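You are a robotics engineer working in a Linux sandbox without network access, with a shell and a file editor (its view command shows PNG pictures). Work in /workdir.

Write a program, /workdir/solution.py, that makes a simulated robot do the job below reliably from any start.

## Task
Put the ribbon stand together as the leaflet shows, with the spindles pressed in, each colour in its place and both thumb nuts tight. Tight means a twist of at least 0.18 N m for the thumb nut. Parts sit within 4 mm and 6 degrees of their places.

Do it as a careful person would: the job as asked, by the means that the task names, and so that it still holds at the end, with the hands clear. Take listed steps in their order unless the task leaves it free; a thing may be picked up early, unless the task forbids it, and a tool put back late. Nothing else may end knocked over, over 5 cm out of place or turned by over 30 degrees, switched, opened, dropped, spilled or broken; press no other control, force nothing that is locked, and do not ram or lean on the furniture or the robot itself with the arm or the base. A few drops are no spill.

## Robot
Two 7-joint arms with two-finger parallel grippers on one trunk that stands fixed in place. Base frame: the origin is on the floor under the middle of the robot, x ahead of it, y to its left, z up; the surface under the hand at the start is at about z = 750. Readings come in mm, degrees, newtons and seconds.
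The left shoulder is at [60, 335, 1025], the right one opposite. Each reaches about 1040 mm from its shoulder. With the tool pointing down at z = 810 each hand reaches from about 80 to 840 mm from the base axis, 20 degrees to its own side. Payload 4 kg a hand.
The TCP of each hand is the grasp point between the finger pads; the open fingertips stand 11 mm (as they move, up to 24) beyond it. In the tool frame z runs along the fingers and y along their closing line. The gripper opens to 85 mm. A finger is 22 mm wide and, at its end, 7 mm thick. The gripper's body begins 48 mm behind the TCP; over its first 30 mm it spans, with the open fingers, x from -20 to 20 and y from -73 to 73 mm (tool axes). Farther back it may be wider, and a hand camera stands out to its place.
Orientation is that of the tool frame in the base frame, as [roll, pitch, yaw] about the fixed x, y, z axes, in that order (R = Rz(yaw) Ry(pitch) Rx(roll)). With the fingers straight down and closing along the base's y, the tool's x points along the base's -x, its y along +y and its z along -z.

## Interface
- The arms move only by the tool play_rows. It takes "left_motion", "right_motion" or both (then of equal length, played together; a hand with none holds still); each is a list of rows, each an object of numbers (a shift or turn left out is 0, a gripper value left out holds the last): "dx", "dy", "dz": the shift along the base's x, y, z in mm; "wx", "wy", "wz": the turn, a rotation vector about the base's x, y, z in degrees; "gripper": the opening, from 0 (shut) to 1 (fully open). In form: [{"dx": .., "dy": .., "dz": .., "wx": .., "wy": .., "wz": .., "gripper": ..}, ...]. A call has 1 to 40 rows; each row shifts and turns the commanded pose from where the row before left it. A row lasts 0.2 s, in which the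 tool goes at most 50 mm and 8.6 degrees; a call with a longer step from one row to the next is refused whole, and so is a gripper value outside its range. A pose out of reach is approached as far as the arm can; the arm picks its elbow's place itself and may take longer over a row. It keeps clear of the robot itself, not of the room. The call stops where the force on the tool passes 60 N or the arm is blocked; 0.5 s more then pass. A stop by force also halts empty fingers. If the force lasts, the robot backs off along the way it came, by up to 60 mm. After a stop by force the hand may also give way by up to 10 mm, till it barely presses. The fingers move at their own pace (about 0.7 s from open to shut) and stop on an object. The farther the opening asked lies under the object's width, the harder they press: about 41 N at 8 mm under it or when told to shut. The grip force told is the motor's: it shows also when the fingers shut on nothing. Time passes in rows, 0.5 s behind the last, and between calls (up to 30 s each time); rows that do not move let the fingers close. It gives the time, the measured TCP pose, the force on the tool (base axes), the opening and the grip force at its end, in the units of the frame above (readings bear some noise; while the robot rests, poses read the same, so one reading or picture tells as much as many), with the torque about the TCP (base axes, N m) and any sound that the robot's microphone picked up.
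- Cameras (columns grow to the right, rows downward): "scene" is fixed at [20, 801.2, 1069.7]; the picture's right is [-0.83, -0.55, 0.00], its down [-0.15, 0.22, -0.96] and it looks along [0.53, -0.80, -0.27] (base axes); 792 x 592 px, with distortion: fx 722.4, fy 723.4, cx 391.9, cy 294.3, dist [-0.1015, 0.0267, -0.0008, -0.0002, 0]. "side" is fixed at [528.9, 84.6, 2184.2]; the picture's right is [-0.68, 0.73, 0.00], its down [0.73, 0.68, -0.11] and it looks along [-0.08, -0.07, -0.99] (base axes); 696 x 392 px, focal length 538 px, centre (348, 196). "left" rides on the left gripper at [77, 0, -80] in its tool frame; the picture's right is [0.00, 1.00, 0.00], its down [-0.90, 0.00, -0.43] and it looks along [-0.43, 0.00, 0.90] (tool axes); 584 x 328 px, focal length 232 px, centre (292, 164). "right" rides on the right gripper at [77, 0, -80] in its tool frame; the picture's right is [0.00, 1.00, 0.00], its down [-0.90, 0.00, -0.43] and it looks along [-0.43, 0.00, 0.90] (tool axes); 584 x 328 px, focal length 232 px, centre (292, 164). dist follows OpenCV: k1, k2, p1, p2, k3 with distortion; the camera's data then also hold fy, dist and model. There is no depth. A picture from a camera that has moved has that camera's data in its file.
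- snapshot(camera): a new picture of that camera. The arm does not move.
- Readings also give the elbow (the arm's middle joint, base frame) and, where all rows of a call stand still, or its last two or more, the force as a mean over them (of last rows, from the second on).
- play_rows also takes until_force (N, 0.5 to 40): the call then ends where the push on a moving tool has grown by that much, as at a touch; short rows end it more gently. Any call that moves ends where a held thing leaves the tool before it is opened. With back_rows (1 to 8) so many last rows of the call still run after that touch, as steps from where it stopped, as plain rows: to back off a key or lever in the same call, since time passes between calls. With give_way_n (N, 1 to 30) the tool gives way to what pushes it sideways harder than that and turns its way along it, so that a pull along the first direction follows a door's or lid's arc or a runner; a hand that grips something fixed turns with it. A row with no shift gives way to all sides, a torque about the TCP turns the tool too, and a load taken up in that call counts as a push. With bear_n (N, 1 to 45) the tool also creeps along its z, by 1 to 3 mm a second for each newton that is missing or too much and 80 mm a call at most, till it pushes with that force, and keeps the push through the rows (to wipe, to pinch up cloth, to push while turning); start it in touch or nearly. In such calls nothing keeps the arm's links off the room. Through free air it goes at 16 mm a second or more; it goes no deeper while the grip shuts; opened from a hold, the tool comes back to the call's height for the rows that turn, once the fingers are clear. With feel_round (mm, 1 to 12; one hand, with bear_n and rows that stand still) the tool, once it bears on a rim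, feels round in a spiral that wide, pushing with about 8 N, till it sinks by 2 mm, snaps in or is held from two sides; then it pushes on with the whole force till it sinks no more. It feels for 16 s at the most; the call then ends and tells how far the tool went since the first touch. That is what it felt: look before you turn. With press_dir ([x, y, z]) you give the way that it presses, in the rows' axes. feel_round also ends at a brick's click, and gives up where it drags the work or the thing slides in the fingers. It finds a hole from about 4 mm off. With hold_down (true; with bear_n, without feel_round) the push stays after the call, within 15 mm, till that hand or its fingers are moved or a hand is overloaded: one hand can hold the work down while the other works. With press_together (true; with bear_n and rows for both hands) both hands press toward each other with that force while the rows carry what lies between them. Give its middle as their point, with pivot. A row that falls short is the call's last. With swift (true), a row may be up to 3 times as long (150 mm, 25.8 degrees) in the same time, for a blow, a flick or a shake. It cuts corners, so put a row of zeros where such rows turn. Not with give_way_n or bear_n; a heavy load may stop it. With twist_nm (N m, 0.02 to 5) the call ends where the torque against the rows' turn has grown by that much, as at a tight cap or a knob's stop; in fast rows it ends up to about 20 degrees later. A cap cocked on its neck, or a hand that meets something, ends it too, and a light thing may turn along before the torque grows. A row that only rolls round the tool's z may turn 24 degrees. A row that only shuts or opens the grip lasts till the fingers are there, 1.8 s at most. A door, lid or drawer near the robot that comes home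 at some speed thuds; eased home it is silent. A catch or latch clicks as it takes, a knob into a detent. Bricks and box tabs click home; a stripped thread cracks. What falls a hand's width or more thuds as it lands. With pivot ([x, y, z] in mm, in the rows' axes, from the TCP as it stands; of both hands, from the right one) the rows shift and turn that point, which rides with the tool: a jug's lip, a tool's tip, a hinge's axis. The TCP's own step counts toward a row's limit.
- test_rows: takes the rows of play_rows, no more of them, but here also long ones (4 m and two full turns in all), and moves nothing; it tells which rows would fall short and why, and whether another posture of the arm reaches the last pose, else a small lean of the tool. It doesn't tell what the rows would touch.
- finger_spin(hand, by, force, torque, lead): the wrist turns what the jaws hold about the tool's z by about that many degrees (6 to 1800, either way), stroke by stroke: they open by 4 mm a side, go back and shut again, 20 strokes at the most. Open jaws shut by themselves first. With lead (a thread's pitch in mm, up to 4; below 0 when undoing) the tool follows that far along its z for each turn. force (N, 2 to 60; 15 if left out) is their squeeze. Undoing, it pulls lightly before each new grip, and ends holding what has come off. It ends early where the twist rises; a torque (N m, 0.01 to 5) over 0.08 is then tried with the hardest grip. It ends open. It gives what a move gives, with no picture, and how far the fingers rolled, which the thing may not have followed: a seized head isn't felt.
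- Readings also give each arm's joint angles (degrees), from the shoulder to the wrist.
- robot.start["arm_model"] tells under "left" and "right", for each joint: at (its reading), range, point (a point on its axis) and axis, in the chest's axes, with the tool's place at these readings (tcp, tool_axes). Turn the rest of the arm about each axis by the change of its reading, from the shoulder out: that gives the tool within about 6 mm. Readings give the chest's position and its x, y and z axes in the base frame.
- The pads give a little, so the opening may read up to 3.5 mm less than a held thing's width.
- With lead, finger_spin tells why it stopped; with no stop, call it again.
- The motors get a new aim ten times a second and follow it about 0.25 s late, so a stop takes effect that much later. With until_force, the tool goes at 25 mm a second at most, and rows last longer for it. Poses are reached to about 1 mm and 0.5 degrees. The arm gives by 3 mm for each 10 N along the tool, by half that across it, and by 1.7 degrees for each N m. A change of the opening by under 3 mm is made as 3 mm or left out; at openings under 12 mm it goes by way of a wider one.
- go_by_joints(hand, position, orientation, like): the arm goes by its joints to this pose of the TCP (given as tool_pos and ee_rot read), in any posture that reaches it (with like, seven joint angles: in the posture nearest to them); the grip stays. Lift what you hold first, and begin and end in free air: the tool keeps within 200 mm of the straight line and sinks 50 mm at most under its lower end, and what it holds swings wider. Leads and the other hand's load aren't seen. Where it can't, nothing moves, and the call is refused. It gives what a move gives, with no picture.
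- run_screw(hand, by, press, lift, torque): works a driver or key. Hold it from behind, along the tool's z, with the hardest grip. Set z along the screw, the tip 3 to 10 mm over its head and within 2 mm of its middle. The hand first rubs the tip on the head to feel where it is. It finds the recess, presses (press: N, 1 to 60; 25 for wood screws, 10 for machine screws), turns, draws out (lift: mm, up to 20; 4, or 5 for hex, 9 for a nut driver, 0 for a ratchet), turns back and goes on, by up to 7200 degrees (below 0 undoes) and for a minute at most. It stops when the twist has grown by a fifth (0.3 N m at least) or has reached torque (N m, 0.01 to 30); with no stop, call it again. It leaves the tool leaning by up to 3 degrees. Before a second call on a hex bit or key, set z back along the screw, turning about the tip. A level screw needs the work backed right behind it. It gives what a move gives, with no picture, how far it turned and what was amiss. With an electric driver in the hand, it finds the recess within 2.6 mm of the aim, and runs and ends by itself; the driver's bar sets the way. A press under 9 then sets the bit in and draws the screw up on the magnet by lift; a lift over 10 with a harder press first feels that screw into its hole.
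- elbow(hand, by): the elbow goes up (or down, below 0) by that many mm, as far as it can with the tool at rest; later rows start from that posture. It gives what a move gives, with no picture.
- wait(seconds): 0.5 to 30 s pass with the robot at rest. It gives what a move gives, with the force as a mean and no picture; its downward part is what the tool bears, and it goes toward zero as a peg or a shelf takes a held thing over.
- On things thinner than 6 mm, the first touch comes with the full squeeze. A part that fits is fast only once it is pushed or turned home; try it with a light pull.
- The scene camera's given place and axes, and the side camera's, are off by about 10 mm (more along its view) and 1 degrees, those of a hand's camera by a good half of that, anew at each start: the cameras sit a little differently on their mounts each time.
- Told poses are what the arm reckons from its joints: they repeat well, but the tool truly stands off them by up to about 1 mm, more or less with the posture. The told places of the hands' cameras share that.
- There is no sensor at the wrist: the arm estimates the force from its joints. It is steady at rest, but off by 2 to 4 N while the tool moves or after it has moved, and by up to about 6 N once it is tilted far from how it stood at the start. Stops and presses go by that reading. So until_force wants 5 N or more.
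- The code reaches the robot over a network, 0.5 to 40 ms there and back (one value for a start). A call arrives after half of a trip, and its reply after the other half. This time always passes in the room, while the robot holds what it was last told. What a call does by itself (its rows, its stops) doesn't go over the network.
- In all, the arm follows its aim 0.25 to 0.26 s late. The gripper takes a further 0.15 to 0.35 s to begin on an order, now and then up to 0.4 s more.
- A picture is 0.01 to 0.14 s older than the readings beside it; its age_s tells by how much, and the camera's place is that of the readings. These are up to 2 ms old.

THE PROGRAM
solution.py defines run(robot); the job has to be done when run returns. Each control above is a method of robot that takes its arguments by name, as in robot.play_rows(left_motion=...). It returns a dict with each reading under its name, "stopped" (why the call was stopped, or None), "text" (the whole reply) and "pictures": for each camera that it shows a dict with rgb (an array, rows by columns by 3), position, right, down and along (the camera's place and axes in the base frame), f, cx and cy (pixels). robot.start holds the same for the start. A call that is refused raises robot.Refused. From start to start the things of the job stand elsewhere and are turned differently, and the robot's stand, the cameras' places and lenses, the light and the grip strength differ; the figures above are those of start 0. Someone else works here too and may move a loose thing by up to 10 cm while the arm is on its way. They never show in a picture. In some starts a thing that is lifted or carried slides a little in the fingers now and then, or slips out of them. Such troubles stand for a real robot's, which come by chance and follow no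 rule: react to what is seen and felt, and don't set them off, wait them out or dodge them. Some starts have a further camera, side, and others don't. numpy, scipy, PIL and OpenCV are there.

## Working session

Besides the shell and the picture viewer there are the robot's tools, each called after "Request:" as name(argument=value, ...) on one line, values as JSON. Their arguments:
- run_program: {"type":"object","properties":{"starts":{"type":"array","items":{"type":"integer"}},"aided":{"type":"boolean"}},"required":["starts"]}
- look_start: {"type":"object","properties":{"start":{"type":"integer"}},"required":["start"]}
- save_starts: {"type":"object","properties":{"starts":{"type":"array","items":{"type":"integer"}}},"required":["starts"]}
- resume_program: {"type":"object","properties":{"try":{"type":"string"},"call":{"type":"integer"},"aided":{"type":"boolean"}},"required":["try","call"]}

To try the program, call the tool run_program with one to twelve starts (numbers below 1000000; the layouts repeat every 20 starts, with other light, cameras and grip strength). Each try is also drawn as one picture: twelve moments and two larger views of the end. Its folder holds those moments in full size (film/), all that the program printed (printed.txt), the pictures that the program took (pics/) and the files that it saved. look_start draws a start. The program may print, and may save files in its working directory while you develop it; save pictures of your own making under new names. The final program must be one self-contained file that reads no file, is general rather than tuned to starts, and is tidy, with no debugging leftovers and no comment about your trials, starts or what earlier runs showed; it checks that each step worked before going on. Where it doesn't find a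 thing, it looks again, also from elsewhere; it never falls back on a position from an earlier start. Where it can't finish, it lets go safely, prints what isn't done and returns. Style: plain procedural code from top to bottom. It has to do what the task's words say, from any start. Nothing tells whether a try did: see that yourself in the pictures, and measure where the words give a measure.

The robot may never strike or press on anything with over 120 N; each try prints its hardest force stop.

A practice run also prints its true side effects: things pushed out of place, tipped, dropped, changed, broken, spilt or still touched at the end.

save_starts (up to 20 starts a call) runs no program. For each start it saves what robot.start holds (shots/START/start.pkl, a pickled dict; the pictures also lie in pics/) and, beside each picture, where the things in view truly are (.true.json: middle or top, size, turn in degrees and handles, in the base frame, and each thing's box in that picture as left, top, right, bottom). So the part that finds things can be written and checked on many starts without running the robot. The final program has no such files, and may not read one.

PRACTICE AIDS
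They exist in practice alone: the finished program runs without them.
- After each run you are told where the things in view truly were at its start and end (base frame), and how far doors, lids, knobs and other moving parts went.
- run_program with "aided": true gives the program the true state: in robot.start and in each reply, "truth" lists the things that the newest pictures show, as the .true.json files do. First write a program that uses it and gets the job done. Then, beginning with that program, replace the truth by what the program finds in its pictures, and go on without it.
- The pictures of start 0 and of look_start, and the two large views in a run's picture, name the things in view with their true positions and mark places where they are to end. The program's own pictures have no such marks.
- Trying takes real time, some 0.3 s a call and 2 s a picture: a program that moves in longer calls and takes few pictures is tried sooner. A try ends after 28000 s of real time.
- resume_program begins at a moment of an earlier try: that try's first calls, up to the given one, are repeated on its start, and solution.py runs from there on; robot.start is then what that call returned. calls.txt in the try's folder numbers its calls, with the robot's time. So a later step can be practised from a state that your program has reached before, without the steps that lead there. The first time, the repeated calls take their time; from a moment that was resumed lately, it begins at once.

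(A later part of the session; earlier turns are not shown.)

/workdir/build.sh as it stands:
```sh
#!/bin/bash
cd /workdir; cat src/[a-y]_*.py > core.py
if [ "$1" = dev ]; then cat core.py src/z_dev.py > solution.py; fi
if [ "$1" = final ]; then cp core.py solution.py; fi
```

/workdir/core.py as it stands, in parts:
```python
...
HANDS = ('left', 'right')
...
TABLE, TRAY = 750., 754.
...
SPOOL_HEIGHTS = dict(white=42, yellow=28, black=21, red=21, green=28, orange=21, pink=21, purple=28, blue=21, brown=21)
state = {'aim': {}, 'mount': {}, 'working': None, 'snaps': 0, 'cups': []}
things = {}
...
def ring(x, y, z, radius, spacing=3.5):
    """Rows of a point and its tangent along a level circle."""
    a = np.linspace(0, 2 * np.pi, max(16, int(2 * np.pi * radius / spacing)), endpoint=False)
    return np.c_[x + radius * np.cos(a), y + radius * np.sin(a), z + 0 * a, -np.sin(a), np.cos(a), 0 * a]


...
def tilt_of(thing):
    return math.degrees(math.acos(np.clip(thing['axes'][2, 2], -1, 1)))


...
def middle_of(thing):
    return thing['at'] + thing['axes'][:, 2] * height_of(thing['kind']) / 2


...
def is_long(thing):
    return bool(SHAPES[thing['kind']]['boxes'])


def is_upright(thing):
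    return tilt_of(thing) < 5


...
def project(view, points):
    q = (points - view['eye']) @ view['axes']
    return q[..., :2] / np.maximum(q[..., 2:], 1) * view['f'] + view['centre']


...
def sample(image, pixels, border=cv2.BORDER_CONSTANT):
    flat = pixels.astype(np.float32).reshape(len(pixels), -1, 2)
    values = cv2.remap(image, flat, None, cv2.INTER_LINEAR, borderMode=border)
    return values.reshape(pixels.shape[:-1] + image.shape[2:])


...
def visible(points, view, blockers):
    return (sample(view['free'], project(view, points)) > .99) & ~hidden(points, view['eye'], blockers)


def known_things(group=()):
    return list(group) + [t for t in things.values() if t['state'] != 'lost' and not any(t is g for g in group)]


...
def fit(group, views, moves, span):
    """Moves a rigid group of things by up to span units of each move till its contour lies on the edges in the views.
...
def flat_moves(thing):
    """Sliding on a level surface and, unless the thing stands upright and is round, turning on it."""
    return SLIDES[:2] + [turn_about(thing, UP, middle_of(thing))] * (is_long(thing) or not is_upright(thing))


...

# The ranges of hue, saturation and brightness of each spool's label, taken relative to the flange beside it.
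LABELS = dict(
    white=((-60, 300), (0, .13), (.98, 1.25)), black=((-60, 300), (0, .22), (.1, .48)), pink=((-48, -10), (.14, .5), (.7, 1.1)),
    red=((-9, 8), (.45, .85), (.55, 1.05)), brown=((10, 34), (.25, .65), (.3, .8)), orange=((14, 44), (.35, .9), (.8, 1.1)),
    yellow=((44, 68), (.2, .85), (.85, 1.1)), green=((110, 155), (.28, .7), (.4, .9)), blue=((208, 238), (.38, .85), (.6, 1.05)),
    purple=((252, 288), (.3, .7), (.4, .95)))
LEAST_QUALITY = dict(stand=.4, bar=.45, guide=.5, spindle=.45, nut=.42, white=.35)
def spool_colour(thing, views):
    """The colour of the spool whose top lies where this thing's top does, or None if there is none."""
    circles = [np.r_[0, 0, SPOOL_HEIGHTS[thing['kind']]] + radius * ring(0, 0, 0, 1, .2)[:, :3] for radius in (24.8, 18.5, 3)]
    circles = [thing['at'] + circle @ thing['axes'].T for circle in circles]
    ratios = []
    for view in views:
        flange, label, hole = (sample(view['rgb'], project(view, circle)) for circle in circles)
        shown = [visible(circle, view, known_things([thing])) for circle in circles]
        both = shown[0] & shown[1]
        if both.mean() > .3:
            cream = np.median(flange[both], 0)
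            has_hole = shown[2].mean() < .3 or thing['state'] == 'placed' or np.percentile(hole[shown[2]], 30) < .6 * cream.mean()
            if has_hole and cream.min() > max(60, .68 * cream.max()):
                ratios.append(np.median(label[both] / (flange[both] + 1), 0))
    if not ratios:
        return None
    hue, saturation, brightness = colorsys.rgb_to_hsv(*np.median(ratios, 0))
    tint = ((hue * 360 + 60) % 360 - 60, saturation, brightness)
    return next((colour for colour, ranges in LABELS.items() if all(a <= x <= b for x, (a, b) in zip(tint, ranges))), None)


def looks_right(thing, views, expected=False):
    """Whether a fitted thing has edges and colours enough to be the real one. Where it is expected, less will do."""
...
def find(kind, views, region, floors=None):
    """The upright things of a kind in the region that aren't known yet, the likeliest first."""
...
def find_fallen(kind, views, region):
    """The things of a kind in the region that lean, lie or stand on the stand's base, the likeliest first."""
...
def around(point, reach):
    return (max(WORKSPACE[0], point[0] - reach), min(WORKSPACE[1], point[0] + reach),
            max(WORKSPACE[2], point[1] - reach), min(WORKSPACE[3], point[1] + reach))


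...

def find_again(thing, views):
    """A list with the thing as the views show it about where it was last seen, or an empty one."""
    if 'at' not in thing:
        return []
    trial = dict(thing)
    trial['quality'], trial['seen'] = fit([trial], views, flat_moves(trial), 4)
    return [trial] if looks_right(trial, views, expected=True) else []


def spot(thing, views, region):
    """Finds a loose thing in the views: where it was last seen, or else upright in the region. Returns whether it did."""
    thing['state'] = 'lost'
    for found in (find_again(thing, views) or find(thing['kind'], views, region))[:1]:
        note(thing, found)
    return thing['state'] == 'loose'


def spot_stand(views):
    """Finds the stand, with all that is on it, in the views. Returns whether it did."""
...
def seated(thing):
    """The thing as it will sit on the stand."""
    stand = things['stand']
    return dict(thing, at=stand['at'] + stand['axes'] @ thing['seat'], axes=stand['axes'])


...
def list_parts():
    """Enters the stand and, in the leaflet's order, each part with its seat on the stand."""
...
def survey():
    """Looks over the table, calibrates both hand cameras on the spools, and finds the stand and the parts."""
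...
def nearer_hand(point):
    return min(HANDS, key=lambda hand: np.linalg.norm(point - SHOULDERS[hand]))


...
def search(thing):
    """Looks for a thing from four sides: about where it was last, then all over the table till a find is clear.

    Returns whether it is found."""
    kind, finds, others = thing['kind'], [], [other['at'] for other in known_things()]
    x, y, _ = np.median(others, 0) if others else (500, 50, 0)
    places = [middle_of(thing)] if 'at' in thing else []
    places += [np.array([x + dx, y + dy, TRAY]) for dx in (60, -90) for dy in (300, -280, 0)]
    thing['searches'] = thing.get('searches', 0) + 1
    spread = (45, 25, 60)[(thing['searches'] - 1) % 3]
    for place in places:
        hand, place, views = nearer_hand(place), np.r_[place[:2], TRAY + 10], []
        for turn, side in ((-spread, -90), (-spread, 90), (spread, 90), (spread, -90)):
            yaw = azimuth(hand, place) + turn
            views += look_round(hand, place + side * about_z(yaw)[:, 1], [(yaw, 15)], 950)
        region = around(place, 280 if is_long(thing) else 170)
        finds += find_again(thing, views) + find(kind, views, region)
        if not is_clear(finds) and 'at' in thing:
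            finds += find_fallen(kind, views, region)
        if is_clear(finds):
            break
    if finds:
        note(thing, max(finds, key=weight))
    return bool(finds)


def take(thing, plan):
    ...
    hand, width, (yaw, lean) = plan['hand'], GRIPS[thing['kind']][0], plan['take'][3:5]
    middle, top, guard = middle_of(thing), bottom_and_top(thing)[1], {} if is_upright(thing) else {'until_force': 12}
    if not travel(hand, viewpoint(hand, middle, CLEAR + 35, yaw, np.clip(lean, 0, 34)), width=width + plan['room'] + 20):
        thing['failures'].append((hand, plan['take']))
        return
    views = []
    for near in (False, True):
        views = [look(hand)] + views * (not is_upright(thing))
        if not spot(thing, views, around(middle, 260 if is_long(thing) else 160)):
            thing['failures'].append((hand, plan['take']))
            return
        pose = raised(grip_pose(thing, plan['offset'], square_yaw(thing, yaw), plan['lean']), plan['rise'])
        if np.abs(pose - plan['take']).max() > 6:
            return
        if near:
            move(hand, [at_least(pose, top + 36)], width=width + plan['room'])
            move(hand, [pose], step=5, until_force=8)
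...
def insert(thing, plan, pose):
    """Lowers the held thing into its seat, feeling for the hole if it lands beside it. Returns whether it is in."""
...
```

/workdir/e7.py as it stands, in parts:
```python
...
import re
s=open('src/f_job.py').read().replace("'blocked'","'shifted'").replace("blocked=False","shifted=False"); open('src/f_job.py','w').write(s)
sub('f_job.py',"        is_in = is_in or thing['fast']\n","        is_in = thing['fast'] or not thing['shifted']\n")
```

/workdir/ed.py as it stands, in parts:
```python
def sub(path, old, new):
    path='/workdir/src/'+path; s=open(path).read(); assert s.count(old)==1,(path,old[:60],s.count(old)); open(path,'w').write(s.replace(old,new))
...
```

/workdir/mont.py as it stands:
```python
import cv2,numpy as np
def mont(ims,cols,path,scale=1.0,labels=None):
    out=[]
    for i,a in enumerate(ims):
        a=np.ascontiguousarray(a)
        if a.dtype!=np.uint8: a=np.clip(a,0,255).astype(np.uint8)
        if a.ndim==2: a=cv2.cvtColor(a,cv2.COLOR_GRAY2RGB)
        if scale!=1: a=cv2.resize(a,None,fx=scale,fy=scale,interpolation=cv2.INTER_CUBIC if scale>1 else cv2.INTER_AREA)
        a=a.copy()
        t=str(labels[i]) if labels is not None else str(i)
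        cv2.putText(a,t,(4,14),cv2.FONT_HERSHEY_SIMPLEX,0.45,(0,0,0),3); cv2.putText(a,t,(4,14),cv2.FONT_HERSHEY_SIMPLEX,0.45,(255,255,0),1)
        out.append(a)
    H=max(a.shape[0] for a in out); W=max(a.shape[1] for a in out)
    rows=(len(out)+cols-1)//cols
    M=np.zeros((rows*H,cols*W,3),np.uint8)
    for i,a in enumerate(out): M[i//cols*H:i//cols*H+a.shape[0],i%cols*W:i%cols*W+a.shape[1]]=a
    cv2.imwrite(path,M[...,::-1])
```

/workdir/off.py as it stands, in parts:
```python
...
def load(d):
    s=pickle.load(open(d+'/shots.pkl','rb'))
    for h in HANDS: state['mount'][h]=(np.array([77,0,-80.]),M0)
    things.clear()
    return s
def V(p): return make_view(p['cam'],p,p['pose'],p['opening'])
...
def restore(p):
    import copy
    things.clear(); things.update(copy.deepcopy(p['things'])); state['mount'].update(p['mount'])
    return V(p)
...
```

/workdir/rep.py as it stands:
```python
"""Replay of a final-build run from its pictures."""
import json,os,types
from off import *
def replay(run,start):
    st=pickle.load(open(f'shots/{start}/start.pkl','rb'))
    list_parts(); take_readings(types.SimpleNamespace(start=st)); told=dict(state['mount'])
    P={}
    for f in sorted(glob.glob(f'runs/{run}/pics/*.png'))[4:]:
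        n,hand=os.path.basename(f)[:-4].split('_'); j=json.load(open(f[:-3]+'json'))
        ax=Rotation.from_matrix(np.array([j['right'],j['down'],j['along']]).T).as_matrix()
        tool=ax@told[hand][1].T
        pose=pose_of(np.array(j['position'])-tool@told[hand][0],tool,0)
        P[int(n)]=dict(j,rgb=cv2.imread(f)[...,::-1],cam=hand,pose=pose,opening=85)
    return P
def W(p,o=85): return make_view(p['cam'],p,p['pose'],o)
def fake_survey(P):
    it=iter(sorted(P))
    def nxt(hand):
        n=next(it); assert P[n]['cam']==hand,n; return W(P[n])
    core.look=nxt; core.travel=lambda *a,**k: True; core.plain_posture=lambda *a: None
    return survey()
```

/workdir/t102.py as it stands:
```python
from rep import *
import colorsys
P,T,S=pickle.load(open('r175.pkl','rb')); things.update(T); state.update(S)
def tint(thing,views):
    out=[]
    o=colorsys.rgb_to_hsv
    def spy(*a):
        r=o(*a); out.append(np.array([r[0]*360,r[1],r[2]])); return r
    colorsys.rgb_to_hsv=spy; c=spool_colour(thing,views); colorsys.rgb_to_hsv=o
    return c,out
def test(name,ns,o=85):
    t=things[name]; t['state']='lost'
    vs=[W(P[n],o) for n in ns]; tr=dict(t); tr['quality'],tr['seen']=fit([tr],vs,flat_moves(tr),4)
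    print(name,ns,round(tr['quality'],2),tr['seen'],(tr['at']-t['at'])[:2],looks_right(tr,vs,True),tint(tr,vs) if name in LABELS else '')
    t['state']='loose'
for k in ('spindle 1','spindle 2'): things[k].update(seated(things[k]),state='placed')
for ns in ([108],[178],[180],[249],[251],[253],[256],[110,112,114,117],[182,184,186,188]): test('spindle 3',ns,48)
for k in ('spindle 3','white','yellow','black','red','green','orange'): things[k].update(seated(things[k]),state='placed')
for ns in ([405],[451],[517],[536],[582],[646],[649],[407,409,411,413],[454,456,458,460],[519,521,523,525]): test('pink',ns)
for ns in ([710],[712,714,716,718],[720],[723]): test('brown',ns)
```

```bash
cd /workdir && cp -r src src_028 && cat > e1.py <<'E'
from ed import *
sub('src/c_find.py', """LABELS = dict(
    white=((-60, 300), (0, .13), (.98, 1.25)), black=((-60, 300), (0, .22), (.1, .48)), pink=((-48, -10), (.14, .5), (.7, 1.1)),
    red=((-9, 8), (.45, .85), (.55, 1.05)), brown=((10, 34), (.25, .65), (.3, .8)), orange=((14, 44), (.35, .9), (.8, 1.1)),
    yellow=((44, 68), (.2, .85), (.85, 1.1)), green=((110, 155), (.28, .7), (.4, .9)), blue=((208, 238), (.38, .85), (.6, 1.05)),
    purple=((252, 288), (.3, .7), (.4, .95)))""",
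"""LABELS = dict(
    pink=((-66, -10), (.03, .5), (.7, 1.1)), white=((-66, 294), (0, .18), (.98, 1.4)), black=((-66, 294), (0, .24), (.1, .52)),
    red=((-9, 9), (.42, .85), (.55, 1.05)), brown=((10, 34), (.25, .6), (.3, .92)), orange=((14, 45), (.35, .9), (.8, 1.1)),
    yellow=((45, 68), (.2, .85), (.85, 1.1)), green=((110, 155), (.28, .7), (.4, 1.05)), blue=((205, 242), (.35, .85), (.6, 1.05)),
    purple=((250, 294), (.3, .7), (.4, 1.05)))""")
sub('src/c_find.py', "taken relative to the flange beside it.", "taken relative to the flange beside it. The first match counts.")
sub('src/c_find.py', "(hue * 360 + 60) % 360 - 60", "(hue * 360 + 66) % 360 - 66")
sub('src/c_find.py', '''def find_again(thing, views):
    """A list with the thing as the views show it about where it was last seen, or an empty one."""''',
'''def find_again(thing, views, roughly):
    """A list with the thing as the views show it about where it was last seen, or an empty one.

    Glare may hide some of its edges: roughly, fewer will do if it still stands right where it stood."""''')
sub('src/c_find.py', """    return [trial] if looks_right(trial, views, expected=True) else []""",
"""    if roughly and is_upright(thing) and thing['at'][2] < TRAY + 1 and np.linalg.norm(trial['at'] - thing['at']) < 2:
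        trial['quality'] += .15 * (not is_long(thing))
    return [trial] if looks_right(trial, views, expected=True) else []""")
sub('src/c_find.py', "def spot(thing, views, region):", "def spot(thing, views, region, roughly=False):")
sub('src/c_find.py', "(find_again(thing, views) or", "(find_again(thing, views, roughly) or")
sub('src/f_job.py', "find_again(thing, views) + find", "find_again(thing, views, roughly=True) + find")
sub('src/f_job.py', "else 160)):", "else 160), roughly=not near):")
E
cat ed.py; python3 e1.py && ./build.sh && awk 'length>132' core.py; python3 t102.py | grep pink
cat > t106.py <<'E'
from rep import *
import sys
from multiprocessing import Pool
def job(a):
    d,g=a; cv2.setNumThreads(1)
    s=pickle.load(open(d+'/shots.pkl','rb')); list_parts()
    state['mount'].update(s[0]['mount']); state['working']=None
    ref=next(p for p in s if p['tag']=='take')['things']; n=next(i for i,p in enumerate(s) if p['tag']=='take')
    L={h:iter([p for p in s[:n] if p['cam']==h]) for h in HANDS}
    core.look=lambda h: (lambda p: V(dict(p,rgb=np.clip(p['rgb']*float(g),0,255))))(next(L[h]))
    core.travel=lambda *a,**k: True; core.plain_posture=lambda *a: None; core.search=lambda t: None
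    try: ok=survey()
    except StopIteration: ok='recal'
    out=[]
    for k,t in things.items():
        if 'at' not in t: out.append(k+':MISSING'); continue
        e=min(np.linalg.norm(t['at']-r['at']) for r in ref.values() if r['kind']==t['kind'] and 'at' in r)
        if e>2.5 or t['quality']<.5: out.append(f"{k}:q{t['quality']:.2f}/e{e:.0f}")
    return d[5:],g,ok,out if ok is True else ''
ds=['runs/024_start152','runs/024_start141','runs/023_start211','runs/023_start215','runs/020_start127','runs/023_start210','runs/017_start110']
with Pool(2) as P:
    for r in P.imap(job,[(d,g) for d in ds for g in (1.12,)]): print(*r,flush=True)
E
time OMP_NUM_THREADS=1 OPENBLAS_NUM_THREADS=1 python3 t106.py
```

```text
def sub(path, old, new):
    path='/workdir/src/'+path; s=open(path).read(); assert s.count(old)==1,(path,old[:60],s.count(old)); open(path,'w').write(s.replace(old,new))
def between(path, a, b, new):
    path='/workdir/src/'+path; s=open(path).read(); i=s.index(a); j=s.index(b,i) if b else len(s); open(path,'w').write(s[:i]+new+s[j:])
pink [405] 0.3 120 [-0.12  1.09] False ('white', [array([301.19,   0.04,   0.99], dtype=float32)])
pink [451] 0.5 120 [-0.25  0.  ] False (None, [array([304.96,   0.19,   0.99], dtype=float32)])
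pink [517] 0.43 120 [-0.47  0.36] False ('white', [array([300.24,   0.12,   0.99], dtype=float32)])
pink [536] 0.45 120 [-0.47  0.41] False ('white', [array([299.57,   0.1 ,   0.99], dtype=float32)])
pink [582] 0.47 120 [-0.46  0.37] False ('white', [array([300.86,   0.1 ,   0.99], dtype=float32)])
pink [646] 0.66 120 [-0.51  0.02] True (None, [array([310.66,   0.17,   0.99], dtype=float32)])
pink [649] 0.81 120 [-0.23  0.17] True ('pink', [array([327.82,   0.41,   1.  ], dtype=float32)])
pink [407, 409, 411, 413] 0.39 480 [-0.18  0.54] False ('white', [array([300.26,   0.09,   0.99], dtype=float32)])
pink [454, 456, 458, 460] 0.45 480 [-0.52  0.11] False ('white', [array([306.32,   0.13,   0.99], dtype=float32)])
pink [519, 521, 523, 525] 0.37 480 [-0.46  0.51] False ('white', [array([299.87,   0.07,   0.99], dtype=float32)])
024_start152 1.12 True ['orange:MISSING', 'brown:MISSING', 'bar:MISSING']
024_start141 1.12 recal 
023_start211 1.12 True ['stand:q0.53/e3', 'yellow:MISSING', 'red:q0.57/e4', 'orange:MISSING', 'purple:MISSING', 'guide:MISSING']
023_start215 1.12 True ['stand:q0.45/e0', 'yellow:MISSING', 'red:MISSING', 'orange:MISSING', 'purple:MISSING', 'blue:MISSING', 'guide:MISSING', 'bar:q0.50/e1']
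020_start127 1.12 True ['stand:q0.45/e1', 'white:q0.41/e0', 'orange:q0.59/e540', 'brown:MISSING', 'nut 2:q0.46/e0']
023_start210 1.12 True []
017_start110 1.12 recal Traceback (most recent call last):
  File "/workdir/e1.py", line 2, in <module>
    sub('src/c_find.py', """LABELS = dict(
    ~~~^^^^^^^^^^^^^^^^^^^^^^^^^^^^^^^^^^^
        white=((-60, 300), (0, .13), (.98, 1.25)), black=((-60, 300), (0, .22), (.1, .48)), pink=((-48, -10), (.14, .5), (.7, 1.1)),
        ^^^^^^^^^^^^^^^^^^^^^^^^^^^^^^^^^^^^^^^^^^^^^^^^^^^^^^^^^^^^^^^^^^^^^^^^^^^^^^^^^^^^^^^^^^^^^^^^^^^^^^^^^^^^^^^^^^^^^^^^^^^^
    ...<6 lines>...
        yellow=((45, 68), (.2, .85), (.85, 1.1)), green=((110, 155), (.28, .7), (.4, 1.05)), blue=((205, 242), (.35, .85), (.6, 1.05)),
        ^^^^^^^^^^^^^^^^^^^^^^^^^^^^^^^^^^^^^^^^^^^^^^^^^^^^^^^^^^^^^^^^^^^^^^^^^^^^^^^^^^^^^^^^^^^^^^^^^^^^^^^^^^^^^^^^^^^^^^^^^^^^^^^
        purple=((250, 294), (.3, .7), (.4, 1.05)))""")
        ^^^^^^^^^^^^^^^^^^^^^^^^^^^^^^^^^^^^^^^^^^^^^^
  File "/workdir/ed.py", line 2, in sub
    path='/workdir/src/'+path; s=open(path).read(); assert s.count(old)==1,(path,old[:60],s.count(old)); open(path,'w').write(s.replace(old,new))
                                 ~~~~^^^^^^
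FileNotFoundError: [Errno 2] No such file or directory: '/workdir/src/src/c_find.py'

real	0m51.970s
user	1m27.476s
sys	0m1.152s
```

```bash
cd /workdir && sed -i "s#'src/#'#g" e1.py && python3 e1.py && ./build.sh && awk 'length>132' core.py; python3 t102.py | grep pink; sed -i 's/for g in (1.12,)/for g in (1,1.12)/; s/,.runs\/017_start110.//' t106.py; time OMP_NUM_THREADS=1 OPENBLAS_NUM_THREADS=1 python3 t106.py
```

```text
# The ranges of hue, saturation and brightness of each spool's label, taken relative to the flange beside it. The first match counts.
pink [405] 0.3 120 [-0.12  1.09] False ('pink', [array([301.19,   0.04,   0.99], dtype=float32)])
pink [451] 0.5 120 [-0.25  0.  ] True ('pink', [array([304.96,   0.19,   0.99], dtype=float32)])
pink [517] 0.43 120 [-0.47  0.36] False ('pink', [array([300.24,   0.12,   0.99], dtype=float32)])
pink [536] 0.45 120 [-0.47  0.41] True ('pink', [array([299.57,   0.1 ,   0.99], dtype=float32)])
pink [582] 0.47 120 [-0.46  0.37] True ('pink', [array([300.86,   0.1 ,   0.99], dtype=float32)])
pink [646] 0.66 120 [-0.51  0.02] True ('pink', [array([310.66,   0.17,   0.99], dtype=float32)])
pink [649] 0.81 120 [-0.23  0.17] True ('pink', [array([327.82,   0.41,   1.  ], dtype=float32)])
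pink [407, 409, 411, 413] 0.39 480 [-0.18  0.54] False ('pink', [array([300.26,   0.09,   0.99], dtype=float32)])
pink [454, 456, 458, 460] 0.45 480 [-0.52  0.11] True ('pink', [array([306.32,   0.13,   0.99], dtype=float32)])
pink [519, 521, 523, 525] 0.37 480 [-0.46  0.51] False ('pink', [array([299.87,   0.07,   0.99], dtype=float32)])
024_start152 1 True []
024_start152 1.12 True ['orange:MISSING', 'bar:MISSING']
024_start141 1 True []
024_start141 1.12 recal 
023_start211 1 True []
023_start211 1.12 True ['stand:q0.54/e3', 'orange:MISSING']
023_start215 1 True []
023_start215 1.12 True ['stand:q0.47/e1', 'yellow:MISSING', 'orange:MISSING', 'guide:MISSING', 'bar:q0.49/e3']
020_start127 1 True []
020_start127 1.12 True ['stand:q0.48/e1', 'white:q0.41/e0', 'orange:MISSING', 'nut 2:q0.47/e428']
023_start210 1 True []
023_start210 1.12 True []
real	1m37.345s
user	2m57.715s
sys	0m1.787s
```

```bash
cd /workdir && cat > t107.py <<'E'
from off import *
import colorsys
from multiprocessing import Pool
def ratios(thing,views):
    circles = [np.r_[0, 0, SPOOL_HEIGHTS[thing['kind']]] + radius * ring(0, 0, 0, 1, .2)[:, :3] for radius in (24.8, 18.5, 3)]
    circles = [thing['at'] + circle @ thing['axes'].T for circle in circles]
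    out=[]
    for view in views:
        flange, label, hole = (sample(view['rgb'], project(view, circle)) for circle in circles)
        shown = [visible(circle, view, known_things([thing])) for circle in circles]
        both = shown[0] & shown[1]
        if both.mean() > .3:
            cream = np.median(flange[both], 0)
            has_hole = shown[2].mean() < .3 or np.percentile(hole[shown[2]], 30) < .6 * cream.mean()
            if has_hole and cream.min() > max(60, .68 * cream.max()):
                out.append(np.r_[np.median(label[both] / (flange[both] + 1), 0),np.median(label[both])])
    return np.array(out)
def job(d):
    cv2.setNumThreads(1)
    s=pickle.load(open(d+'/shots.pkl','rb')); R=[]
    n=next((i for i,p in enumerate(s) if p['tag']=='take'),None)
    if n is None: return []
    restore(s[n])
    for g in (1,1.12):
        vs={h:[V(dict(p,rgb=np.clip(p['rgb']*float(g),0,255))) for p in s[:n] if p['cam']==h] for h in HANDS}
        for k in LABELS:
            if things[k]['state']=='loose': R.append((d,g,k,ratios(things[k],vs[nearer_hand(things[k]['at'])])))
    return R
ds=[d for d in sorted(glob.glob('runs/0[12]*_start*')) if d[5:8] in ('017','018','020','023','024','026') and glob.glob(d+'/shots.pkl')]
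with Pool(2) as P: R=sum(P.map(job,ds),[])
pickle.dump(R,open('t107.pkl','wb'))
E
cat > t108.py <<'E'
from off import *
import colorsys
R=pickle.load(open('t107.pkl','rb'))
def hsv(r):
    h,s,v=colorsys.rgb_to_hsv(*r[:3]); return ((h*360+66)%360-66,s,v)
def cls(t): return next((c for c,rs in LABELS.items() if all(a<=x<=b for x,(a,b) in zip(t,rs))),None)
modes=dict(all=lambda r:np.median(r,0),half=lambda r:np.median(r[r[:,3]<=np.median(r[:,3])],0),dark=lambda r:r[r[:,3].argmin()])
for m,f in modes.items():
    for g in (1,1.12):
        print(m,g,[(d[14:],k,cls(hsv(f(r))),np.round(hsv(f(r)),2).tolist()) for d,gg,k,r in R if gg==g and len(r) and cls(hsv(f(r)))!=k])
for k in LABELS:
    for m in ('all','half'):
        T=np.array([hsv(modes[m](r)) for d,g,kk,r in R if kk==k and len(r) and g==1]); print(k,m,len(T),*[np.percentile(T[:,j],[0,50,100]) for j in range(3)])
E
time OMP_NUM_THREADS=1 OPENBLAS_NUM_THREADS=1 python3 t107.py; python3 t108.py
```

```text
all 1 []
all 1.12 [('99', 'orange', 'yellow', [51.41999816894531, 0.4000000059604645, 1.0]), ('127', 'orange', 'yellow', [51.91999816894531, 0.4099999964237213, 1.0]), ('128', 'orange', 'yellow', [47.66999816894531, 0.4399999976158142, 1.0]), ('211', 'orange', 'yellow', [50.060001373291016, 0.4699999988079071, 1.0]), ('215', 'orange', 'yellow', [46.369998931884766, 0.44999998807907104, 1.0]), ('152', 'orange', 'yellow', [45.72999954223633, 0.41999998688697815, 1.0])]
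half 1 []
half 1.12 [('99', 'orange', 'yellow', [47.58000183105469, 0.4000000059604645, 1.0]), ('127', 'orange', 'yellow', [45.040000915527344, 0.47999998927116394, 1.0]), ('128', 'orange', 'yellow', [48.5099983215332, 0.49000000953674316, 1.0]), ('211', 'orange', 'yellow', [49.41999816894531, 0.49000000953674316, 1.0])]
dark 1 []
dark 1.12 [('99', 'orange', 'yellow', [45.849998474121094, 0.4000000059604645, 1.0]), ('127', 'yellow', 'white', [60.0, 0.14000000059604645, 1.0]), ('128', 'yellow', None, [60.0, 0.1899999976158142, 1.0]), ('215', 'yellow', 'white', [60.0, 0.12999999523162842, 1.0]), ('152', 'yellow', 'white', [60.0, 0.07000000029802322, 1.0])]
pink all 70 [-45.31 -33.18 -28.56] [0.21 0.37 0.41] [0.97 0.98 0.99]
pink half 70 [-42.22 -31.89 -27.44] [0.23 0.39 0.42] [0.95 0.98 0.99]
white all 70 [ 62.98 224.46 254.92] [0.   0.06 0.1 ] [1.   1.06 1.12]
white half 70 [-22.74 223.9  242.97] [0.   0.06 0.12] [1.   1.07 1.14]
black all 70 [-40.79 227.17 283.22] [0.01 0.06 0.13] [0.22 0.27 0.35]
black half 70 [-65.91 229.09 293.12] [0.01 0.06 0.16] [0.21 0.25 0.31]
red all 70 [-3.66 -1.41  1.64] [0.56 0.62 0.68] [0.84 0.9  0.98]
red half 70 [-3.35 -1.45  1.81] [0.58 0.64 0.68] [0.78 0.89 0.98]
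brown all 70 [16.89 19.51 22.62] [0.31 0.38 0.47] [0.48 0.56 0.73]
brown half 70 [17.5  19.98 23.1 ] [0.31 0.39 0.47] [0.46 0.54 0.71]
orange all 70 [23.19 27.63 41.08] [0.44 0.62 0.7 ] [0.96 0.98 0.99]
orange half 70 [22.36 26.92 40.03] [0.44 0.65 0.72] [0.96 0.98 0.99]
yellow all 70 [53.13 55.91 60.02] [0.31 0.55 0.67] [0.98 0.99 1.  ]
yellow half 70 [52.77 55.7  59.93] [0.31 0.57 0.68] [0.98 0.99 1.  ]
green all 70 [123.54 132.59 137.57] [0.41 0.47 0.54] [0.57 0.66 0.81]
green half 70 [124.62 133.   137.8 ] [0.4  0.48 0.55] [0.56 0.63 0.79]
blue all 70 [220.56 225.26 229.83] [0.53 0.62 0.67] [0.81 0.87 0.97]
blue half 70 [220.94 225.55 230.67] [0.53 0.64 0.7 ] [0.78 0.85 0.97]
purple all 70 [259.37 265.08 278.38] [0.48 0.52 0.59] [0.67 0.75 0.89]
purple half 70 [259.92 264.28 279.38] [0.49 0.53 0.58] [0.66 0.73 0.87]
real	0m21.680s
user	0m34.952s
sys	0m3.965s
```

```bash
cd /workdir && python3 - <<'E'
from ed import *
sub('c_find.py',"# The ranges of hue, saturation and brightness of each spool's label, taken relative to the flange beside it. The first match counts.","# The ranges of hue, saturation and brightness of each spool's label, relative to the flange beside it. The first match counts.")
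sub('c_find.py',"(14, 45)","(14, 46)"); sub('c_find.py',"(45, 68)","(46, 68)")
E
./build.sh; awk 'length>132' core.py
cat > t109.py <<'E'
from rep import *
P=replay('028_start178',178)
print(fake_survey(P))
for t in things.values():
    if t['kind']!='stand': t.update(seated(t),state='placed')
nut=things['nut 2']; nut['state']='lost'
things['nut 1']['seat'][2]=127; things['nut 1'].update(seated(things['nut 1']))
print(spot_stand([W(P[n]) for n in (477,479,481,483)]),things['stand']['at'])
pickle.dump((P,dict(things),{k:v for k,v in state.items() if k!='robot'}),open('r178.pkl','wb'))
ns=[n for n in sorted(P) if n>=477]
for i in range(0,56,4):
    vs=[W(P[n]) for n in ns[i:i+4]]
    reg=around(np.array([560,-40,0]),170)
    f=find('nut',vs,reg)+find_fallen('nut',vs,reg)
    print(ns[i:i+4],[(t['at'].round(1),round(tilt_of(t)),round(t['quality'],2),t['seen']) for t in f[:3]])
E
time python3 t109.py; python3 - <<'E'
import cv2
from mont import mont
ims=[cv2.imread(f'/workdir/runs/028_start178/pics/{n}_right.png')[...,::-1] for n in (477,481)]
mont([ims[0][130:230,110:230],ims[1][25:125,265:385]],2,'/workdir/m.png',6)
E
```

```text
True
True [565.63   0.89 750.  ]
[477, 479, 481, 483] [(array([544.6,  -8.4, 770.5]), 0, 0.85, 82), (array([ 516.6, -161.9,  759.8]), 60, 0.62, 107), (array([ 460.1, -161.8,  761.2]), 65, 0.6, 82)]
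[487, 489, 491, 493] [(array([648.8, -37.7, 750. ]), 0, 0.42, 39)]
[496, 498, 500, 502] [(array([623.8, -94. , 790.7]), 63, 0.49, 69)]
[505, 507, 509, 511] []
[514, 516, 518, 520] []
[523, 526, 528, 530] []
[532, 534, 536, 538] [(array([545.9,  -9.9, 770.8]), 8, 0.87, 134), (array([544.6,  -8.5, 770.5]), 0, 0.86, 136), (array([ 489.1, -162.1,  758.2]), 57, 0.48, 110)]
[540, 542, 544, 546] [(array([545.8,  -9.4, 771.3]), 6, 0.86, 118), (array([544.7,  -8.5, 770.5]), 0, 0.85, 119), (array([ 416.5, -162.7,  761.8]), 66, 0.58, 76)]
[549, 551, 553, 555] [(array([ 646.7, -154.2,  754. ]), 0, 0.46, 39), (array([ 692.9, -169.4,  750. ]), 0, 0.43, 39), (array([543.7,  -9.9, 770.5]), 6, 0.91, 95)]
[558, 560, 562, 564] []
[567, 569, 572, 574] [(array([ 598.2, -159. ,  770.6]), 73, 0.46, 63)]
[576, 578, 580, 582] [(array([544.4,  -8.6, 770.5]), 0, 0.9, 67), (array([ 461.4, -163.8,  756.1]), 56, 0.54, 86)]
[585, 587, 589, 591] [(array([446.1,  68.5, 754. ]), 0, 0.48, 39)]
[595, 597, 599, 601] []
real	2m58.596s
user	3m1.330s
sys	0m0.750s
```

View /workdir/m.png

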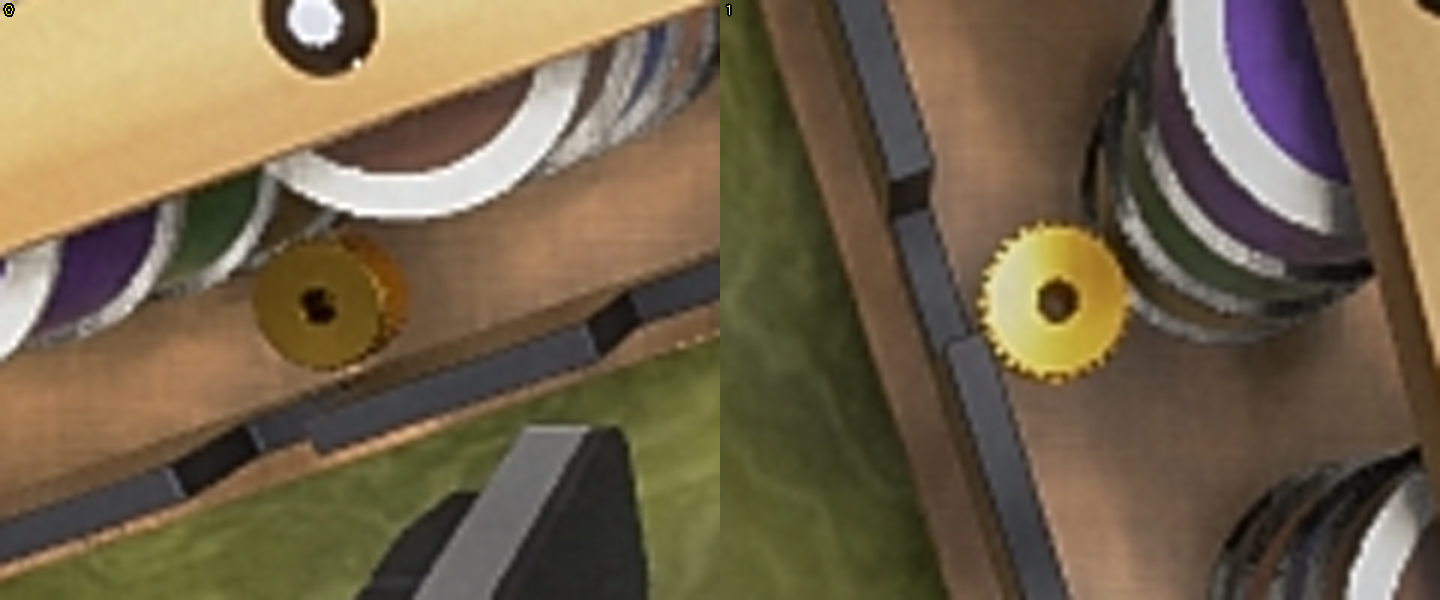

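```bash
cd /workdir && cat > t110.py <<'E'
from off import *
from multiprocessing import Pool
def job(d):
    cv2.setNumThreads(1)
    s=pickle.load(open(d+'/shots.pkl','rb')); R=[]
    T0=next(p for p in s if p['tag']=='take')['things']
    for name,t0 in T0.items():
        if t0['kind'] in('stand','bar','guide') or t0['state']!='loose': continue
        ps=[p for p in s if p['things'][name]['state']=='placed' and p['pose'][2]>900]
        vs=[]
        for p in ps:
            v=restore(p); px=project(v,middle_of(t0))
            if 60<px[0]<520 and 20<px[1]<200 and np.linalg.norm(v['eye']-t0['at'])<380: vs.append(v)
            if len(vs)==4: break
        if not vs: continue
        for sel in (vs[:1],vs)[:1+(len(vs)>2)]:
            things[name]=t=dict(t0,state='lost')
            tr=dict(t); q,n=fit([tr],sel,flat_moves(tr),4)
            f=find_again(t,sel,True); R.append((d[5:],t0['kind'],len(sel)>1,q,np.linalg.norm(tr['at']-t['at']),bool(f)))
    return R
ds=[d for d in sorted(glob.glob('runs/0[12]*_start*')) if d[5:8] in ('020','024','026')]
with Pool(2) as P: R=sum(P.map(job,ds),[])
grp=lambda k: k if k in('spindle','nut','white') else 'spool'
for k in ('spindle','white','spool','nut'):
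    for m in (False,True):
        S=[r for r in R if grp(r[1])==k and r[2]==m]
        if S: print(k,'multi' if m else 'single',len(S),np.percentile([r[3] for r in S],[50,95,100]),'accepted',sum(r[5] for r in S))
E
time OMP_NUM_THREADS=1 OPENBLAS_NUM_THREADS=1 python3 t110.py
cat >> t102.py <<'E'
print('roughly')
things['pink']['state']='lost'
print([bool(find_again(things['pink'],[W(P[n]) for n in ns],True)) for ns in ([405],[451],[517],[536],[582],[407,409,411,413],[519,521,523,525])])
things.update(pickle.load(open('r175.pkl','rb'))[1])
for k in ('spindle 1','spindle 2'): things[k].update(seated(things[k]),state='placed')
things['spindle 3']['state']='lost'
print([bool(find_again(things['spindle 3'],[W(P[n],48) for n in ns],True)) for ns in ([108],[178],[180],[249],[251])])
E
python3 t102.py | tail -3
```

```text
spindle single 108 [0.32 0.42 0.52] accepted 65
spindle multi 108 [0.3  0.35 0.37] accepted 60
white single 36 [0.03 0.14 0.15] accepted 0
white multi 36 [0.03 0.12 0.14] accepted 0
spool single 296 [0.09 0.18 0.22] accepted 0
spool multi 208 [0.07 0.14 0.45] accepted 0
nut single 37 [0.03 0.1  0.13] accepted 0
nut multi 1 [0.03 0.03 0.03] accepted 0
roughly
[False, True, True, True, True, True, True]
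[True, True, True, True, True]
real	0m31.566s
user	0m54.544s
sys	0m2.040s
```

```bash
cd /workdir && python3 - <<'E'
from ed import *
sub('c_find.py','def find_again(thing, views, roughly):','def find_again(thing, views, credit):')
sub('c_find.py','Glare may hide some of its edges: roughly, fewer will do if it still stands right where it stood.','Glare may hide some of its edges, so a round thing that still stands right where it stood gets the credit added to its quality.')
sub('c_find.py',"""    if roughly and is_upright(thing) and thing['at'][2] < TRAY + 1 and np.linalg.norm(trial['at'] - thing['at']) < 2:
        trial['quality'] += .15 * (not is_long(thing))""","""    if is_upright(thing) and not is_long(thing) and thing['at'][2] < TRAY + 1 and np.linalg.norm(trial['at'] - thing['at']) < 2:
        trial['quality'] += credit""")
sub('c_find.py','region, roughly=False):','region, credit=0):')
sub('c_find.py','views, roughly) or','views, credit) or')
sub('f_job.py',"roughly=not near)","credit=0 if near else .15)")
sub('f_job.py',"        finds += find_again(thing, views, roughly=True) + find(kind, views, region)\n","        finds += find_again(thing, views, .05 if kind == 'spindle' else .15)  # An empty cup looks half like its spindle.\n        finds += find(kind, views, region)\n")
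E
./build.sh; awk 'length>132' core.py; sed -i "s/find_again(t,sel,True)/find_again(t,sel,.05 if t['kind']=='spindle' else .15)/" t110.py; OMP_NUM_THREADS=1 OPENBLAS_NUM_THREADS=1 python3 t110.py; diff -r src src_028; grep -n "find_again\|spot(" core.py
```

```text
    Glare may hide some of its edges, so a round thing that still stands right where it stood gets the credit added to its quality."""
spindle single 108 [0.32 0.42 0.52] accepted 13
spindle multi 108 [0.3  0.35 0.37] accepted 0
white single 36 [0.03 0.14 0.15] accepted 0
white multi 36 [0.03 0.12 0.14] accepted 0
spool single 296 [0.09 0.18 0.22] accepted 0
spool multi 208 [0.07 0.14 0.45] accepted 0
nut single 37 [0.03 0.1  0.13] accepted 0
nut multi 1 [0.03 0.03 0.03] accepted 0
diff -r src/c_find.py src_028/c_find.py
5c5
< # The ranges of hue, saturation and brightness of each spool's label, relative to the flange beside it. The first match counts.
---
> # The ranges of hue, saturation and brightness of each spool's label, taken relative to the flange beside it.
7,10c7,10
<     pink=((-66, -10), (.03, .5), (.7, 1.1)), white=((-66, 294), (0, .18), (.98, 1.4)), black=((-66, 294), (0, .24), (.1, .52)),
<     red=((-9, 9), (.42, .85), (.55, 1.05)), brown=((10, 34), (.25, .6), (.3, .92)), orange=((14, 46), (.35, .9), (.8, 1.1)),
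<     yellow=((46, 68), (.2, .85), (.85, 1.1)), green=((110, 155), (.28, .7), (.4, 1.05)), blue=((205, 242), (.35, .85), (.6, 1.05)),
<     purple=((250, 294), (.3, .7), (.4, 1.05)))
---
>     white=((-60, 300), (0, .13), (.98, 1.25)), black=((-60, 300), (0, .22), (.1, .48)), pink=((-48, -10), (.14, .5), (.7, 1.1)),
>     red=((-9, 8), (.45, .85), (.55, 1.05)), brown=((10, 34), (.25, .65), (.3, .8)), orange=((14, 44), (.35, .9), (.8, 1.1)),
>     yellow=((44, 68), (.2, .85), (.85, 1.1)), green=((110, 155), (.28, .7), (.4, .9)), blue=((208, 238), (.38, .85), (.6, 1.05)),
>     purple=((252, 288), (.3, .7), (.4, .95)))
31c31
<     tint = ((hue * 360 + 66) % 360 - 66, saturation, brightness)
---
>     tint = ((hue * 360 + 60) % 360 - 60, saturation, brightness)
142,145c142,143
< def find_again(thing, views, credit):
<     """A list with the thing as the views show it about where it was last seen, or an empty one.
< 
<     Glare may hide some of its edges, so a round thing that still stands right where it stood gets the credit added to its quality."""
---
> def find_again(thing, views):
>     """A list with the thing as the views show it about where it was last seen, or an empty one."""
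150,151d147
<     if is_upright(thing) and not is_long(thing) and thing['at'][2] < TRAY + 1 and np.linalg.norm(trial['at'] - thing['at']) < 2:
<         trial['quality'] += credit
155c151
< def spot(thing, views, region, credit=0):
---
> def spot(thing, views, region):
158c154
<     for found in (find_again(thing, views, credit) or find(thing['kind'], views, region))[:1]:
---
>     for found in (find_again(thing, views) or find(thing['kind'], views, region))[:1]:
diff -r src/f_job.py src_028/f_job.py
100,101c100
<         finds += find_again(thing, views, .05 if kind == 'spindle' else .15)  # An empty cup looks half like its spindle.
<         finds += find(kind, views, region)
---
>         finds += find_again(thing, views) + find(kind, views, region)
121c120
<         if not spot(thing, views, around(middle, 260 if is_long(thing) else 160), credit=0 if near else .15):
---
>         if not spot(thing, views, around(middle, 260 if is_long(thing) else 160)):
692:def find_again(thing, views, credit):
705:def spot(thing, views, region, credit=0):
708:    for found in (find_again(thing, views, credit) or find(thing['kind'], views, region))[:1]:
1212:        spot(things[name], state['survey'], WORKSPACE)
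1256:        finds += find_again(thing, views, .05 if kind == 'spindle' else .15)  # An empty cup looks half like its spindle.
1277:        if not spot(thing, views, around(middle, 260 if is_long(thing) else 160), credit=0 if near else .15):
```

```bash
cd /workdir && python3 - <<'E'
from ed import *
sub('c_find.py','pink=((-66, -10), (.03, .5), (.7, 1.1))','pink=((-66, -10), (.045, .5), (.7, 1.04))')
sub('c_find.py','Glare may hide some of its edges, so a round thing that still stands right where it stood gets the credit added to its quality.','Glare may hide edges, so a round thing that still stands right where it stood gets the credit added to its quality.')
E
./build.sh; awk 'length>132' core.py; python3 t108.py | head -2 | cut -c1-400; python3 - <<'E'
import pickle,sys
sys.path.insert(0,'/workdir')
import core,importlib.util,collections
R=pickle.load(open('/workdir/t104.pkl','rb'))
old=dict(white=((-60, 300), (0, .13), (.98, 1.25)), black=((-60, 300), (0, .22), (.1, .48)), pink=((-48, -10), (.14, .5), (.7, 1.1)),
    red=((-9, 8), (.45, .85), (.55, 1.05)), brown=((10, 34), (.25, .65), (.3, .8)), orange=((14, 44), (.35, .9), (.8, 1.1)),
    yellow=((44, 68), (.2, .85), (.85, 1.1)), green=((110, 155), (.28, .7), (.4, .9)), blue=((208, 238), (.38, .85), (.6, 1.05)),
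    purple=((252, 288), (.3, .7), (.4, .95)))
for name,L,w in (('old',old,60),('new',core.LABELS,66)):
    for g in (1,1.15,1.3):
        C=collections.Counter()
        for r in R:
            if r['tint'] and r['g']==g and r['q']>.33:
                t=((r['tint'][0]+w)%360-w,)+r['tint'][1:]
                c=next((c for c,rs in L.items() if all(a<=x<=b for x,(a,b) in zip(t,rs))),None)
                if c!=r['kind']: C[r['kind'],c]+=1
        print(name,g,dict(C))
E
```

```text
all 1 []
all 1.12 [('99', 'orange', 'yellow', [51.41999816894531, 0.4000000059604645, 1.0]), ('127', 'orange', 'yellow', [51.91999816894531, 0.4099999964237213, 1.0]), ('128', 'orange', 'yellow', [47.66999816894531, 0.4399999976158142, 1.0]), ('211', 'orange', 'yellow', [50.060001373291016, 0.4699999988079071, 1.0]), ('215', 'orange', 'yellow', [46.369998931884766, 0.44999998807907104, 1.0])]
old 1 {('white', None): 5, ('pink', None): 1}
old 1.15 {('green', None): 2, ('pink', 'white'): 5, ('pink', None): 4, ('white', None): 6, ('purple', None): 3, ('brown', 'orange'): 2}
old 1.3 {('green', None): 7, ('orange', 'yellow'): 5, ('purple', None): 11, ('brown', 'orange'): 4, ('pink', None): 15, ('white', None): 8, ('pink', 'white'): 4, ('red', None): 1, ('yellow', None): 1}
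new 1 {}
new 1.15 {}
new 1.3 {('orange', 'yellow'): 4, ('purple', 'pink'): 1, ('pink', 'white'): 2, ('brown', 'orange'): 2, ('yellow', 'white'): 1}
```

```bash
cd /workdir && cp solution.py solution_028.py && ./build.sh final && python3 -c "import solution; print('ok')" && python3 -m pyflakes solution.py 2>&1 | head -5; grep -n "print(\|open(\|pickle" solution.py
```

```text
ok
python3.13: No module named pyflakes
1655:        print('The robot refused a move:', refusal)
1659:    print('Not done: ' + ', '.join(undone) if undone else 'The ribbon stand is put together.')
```

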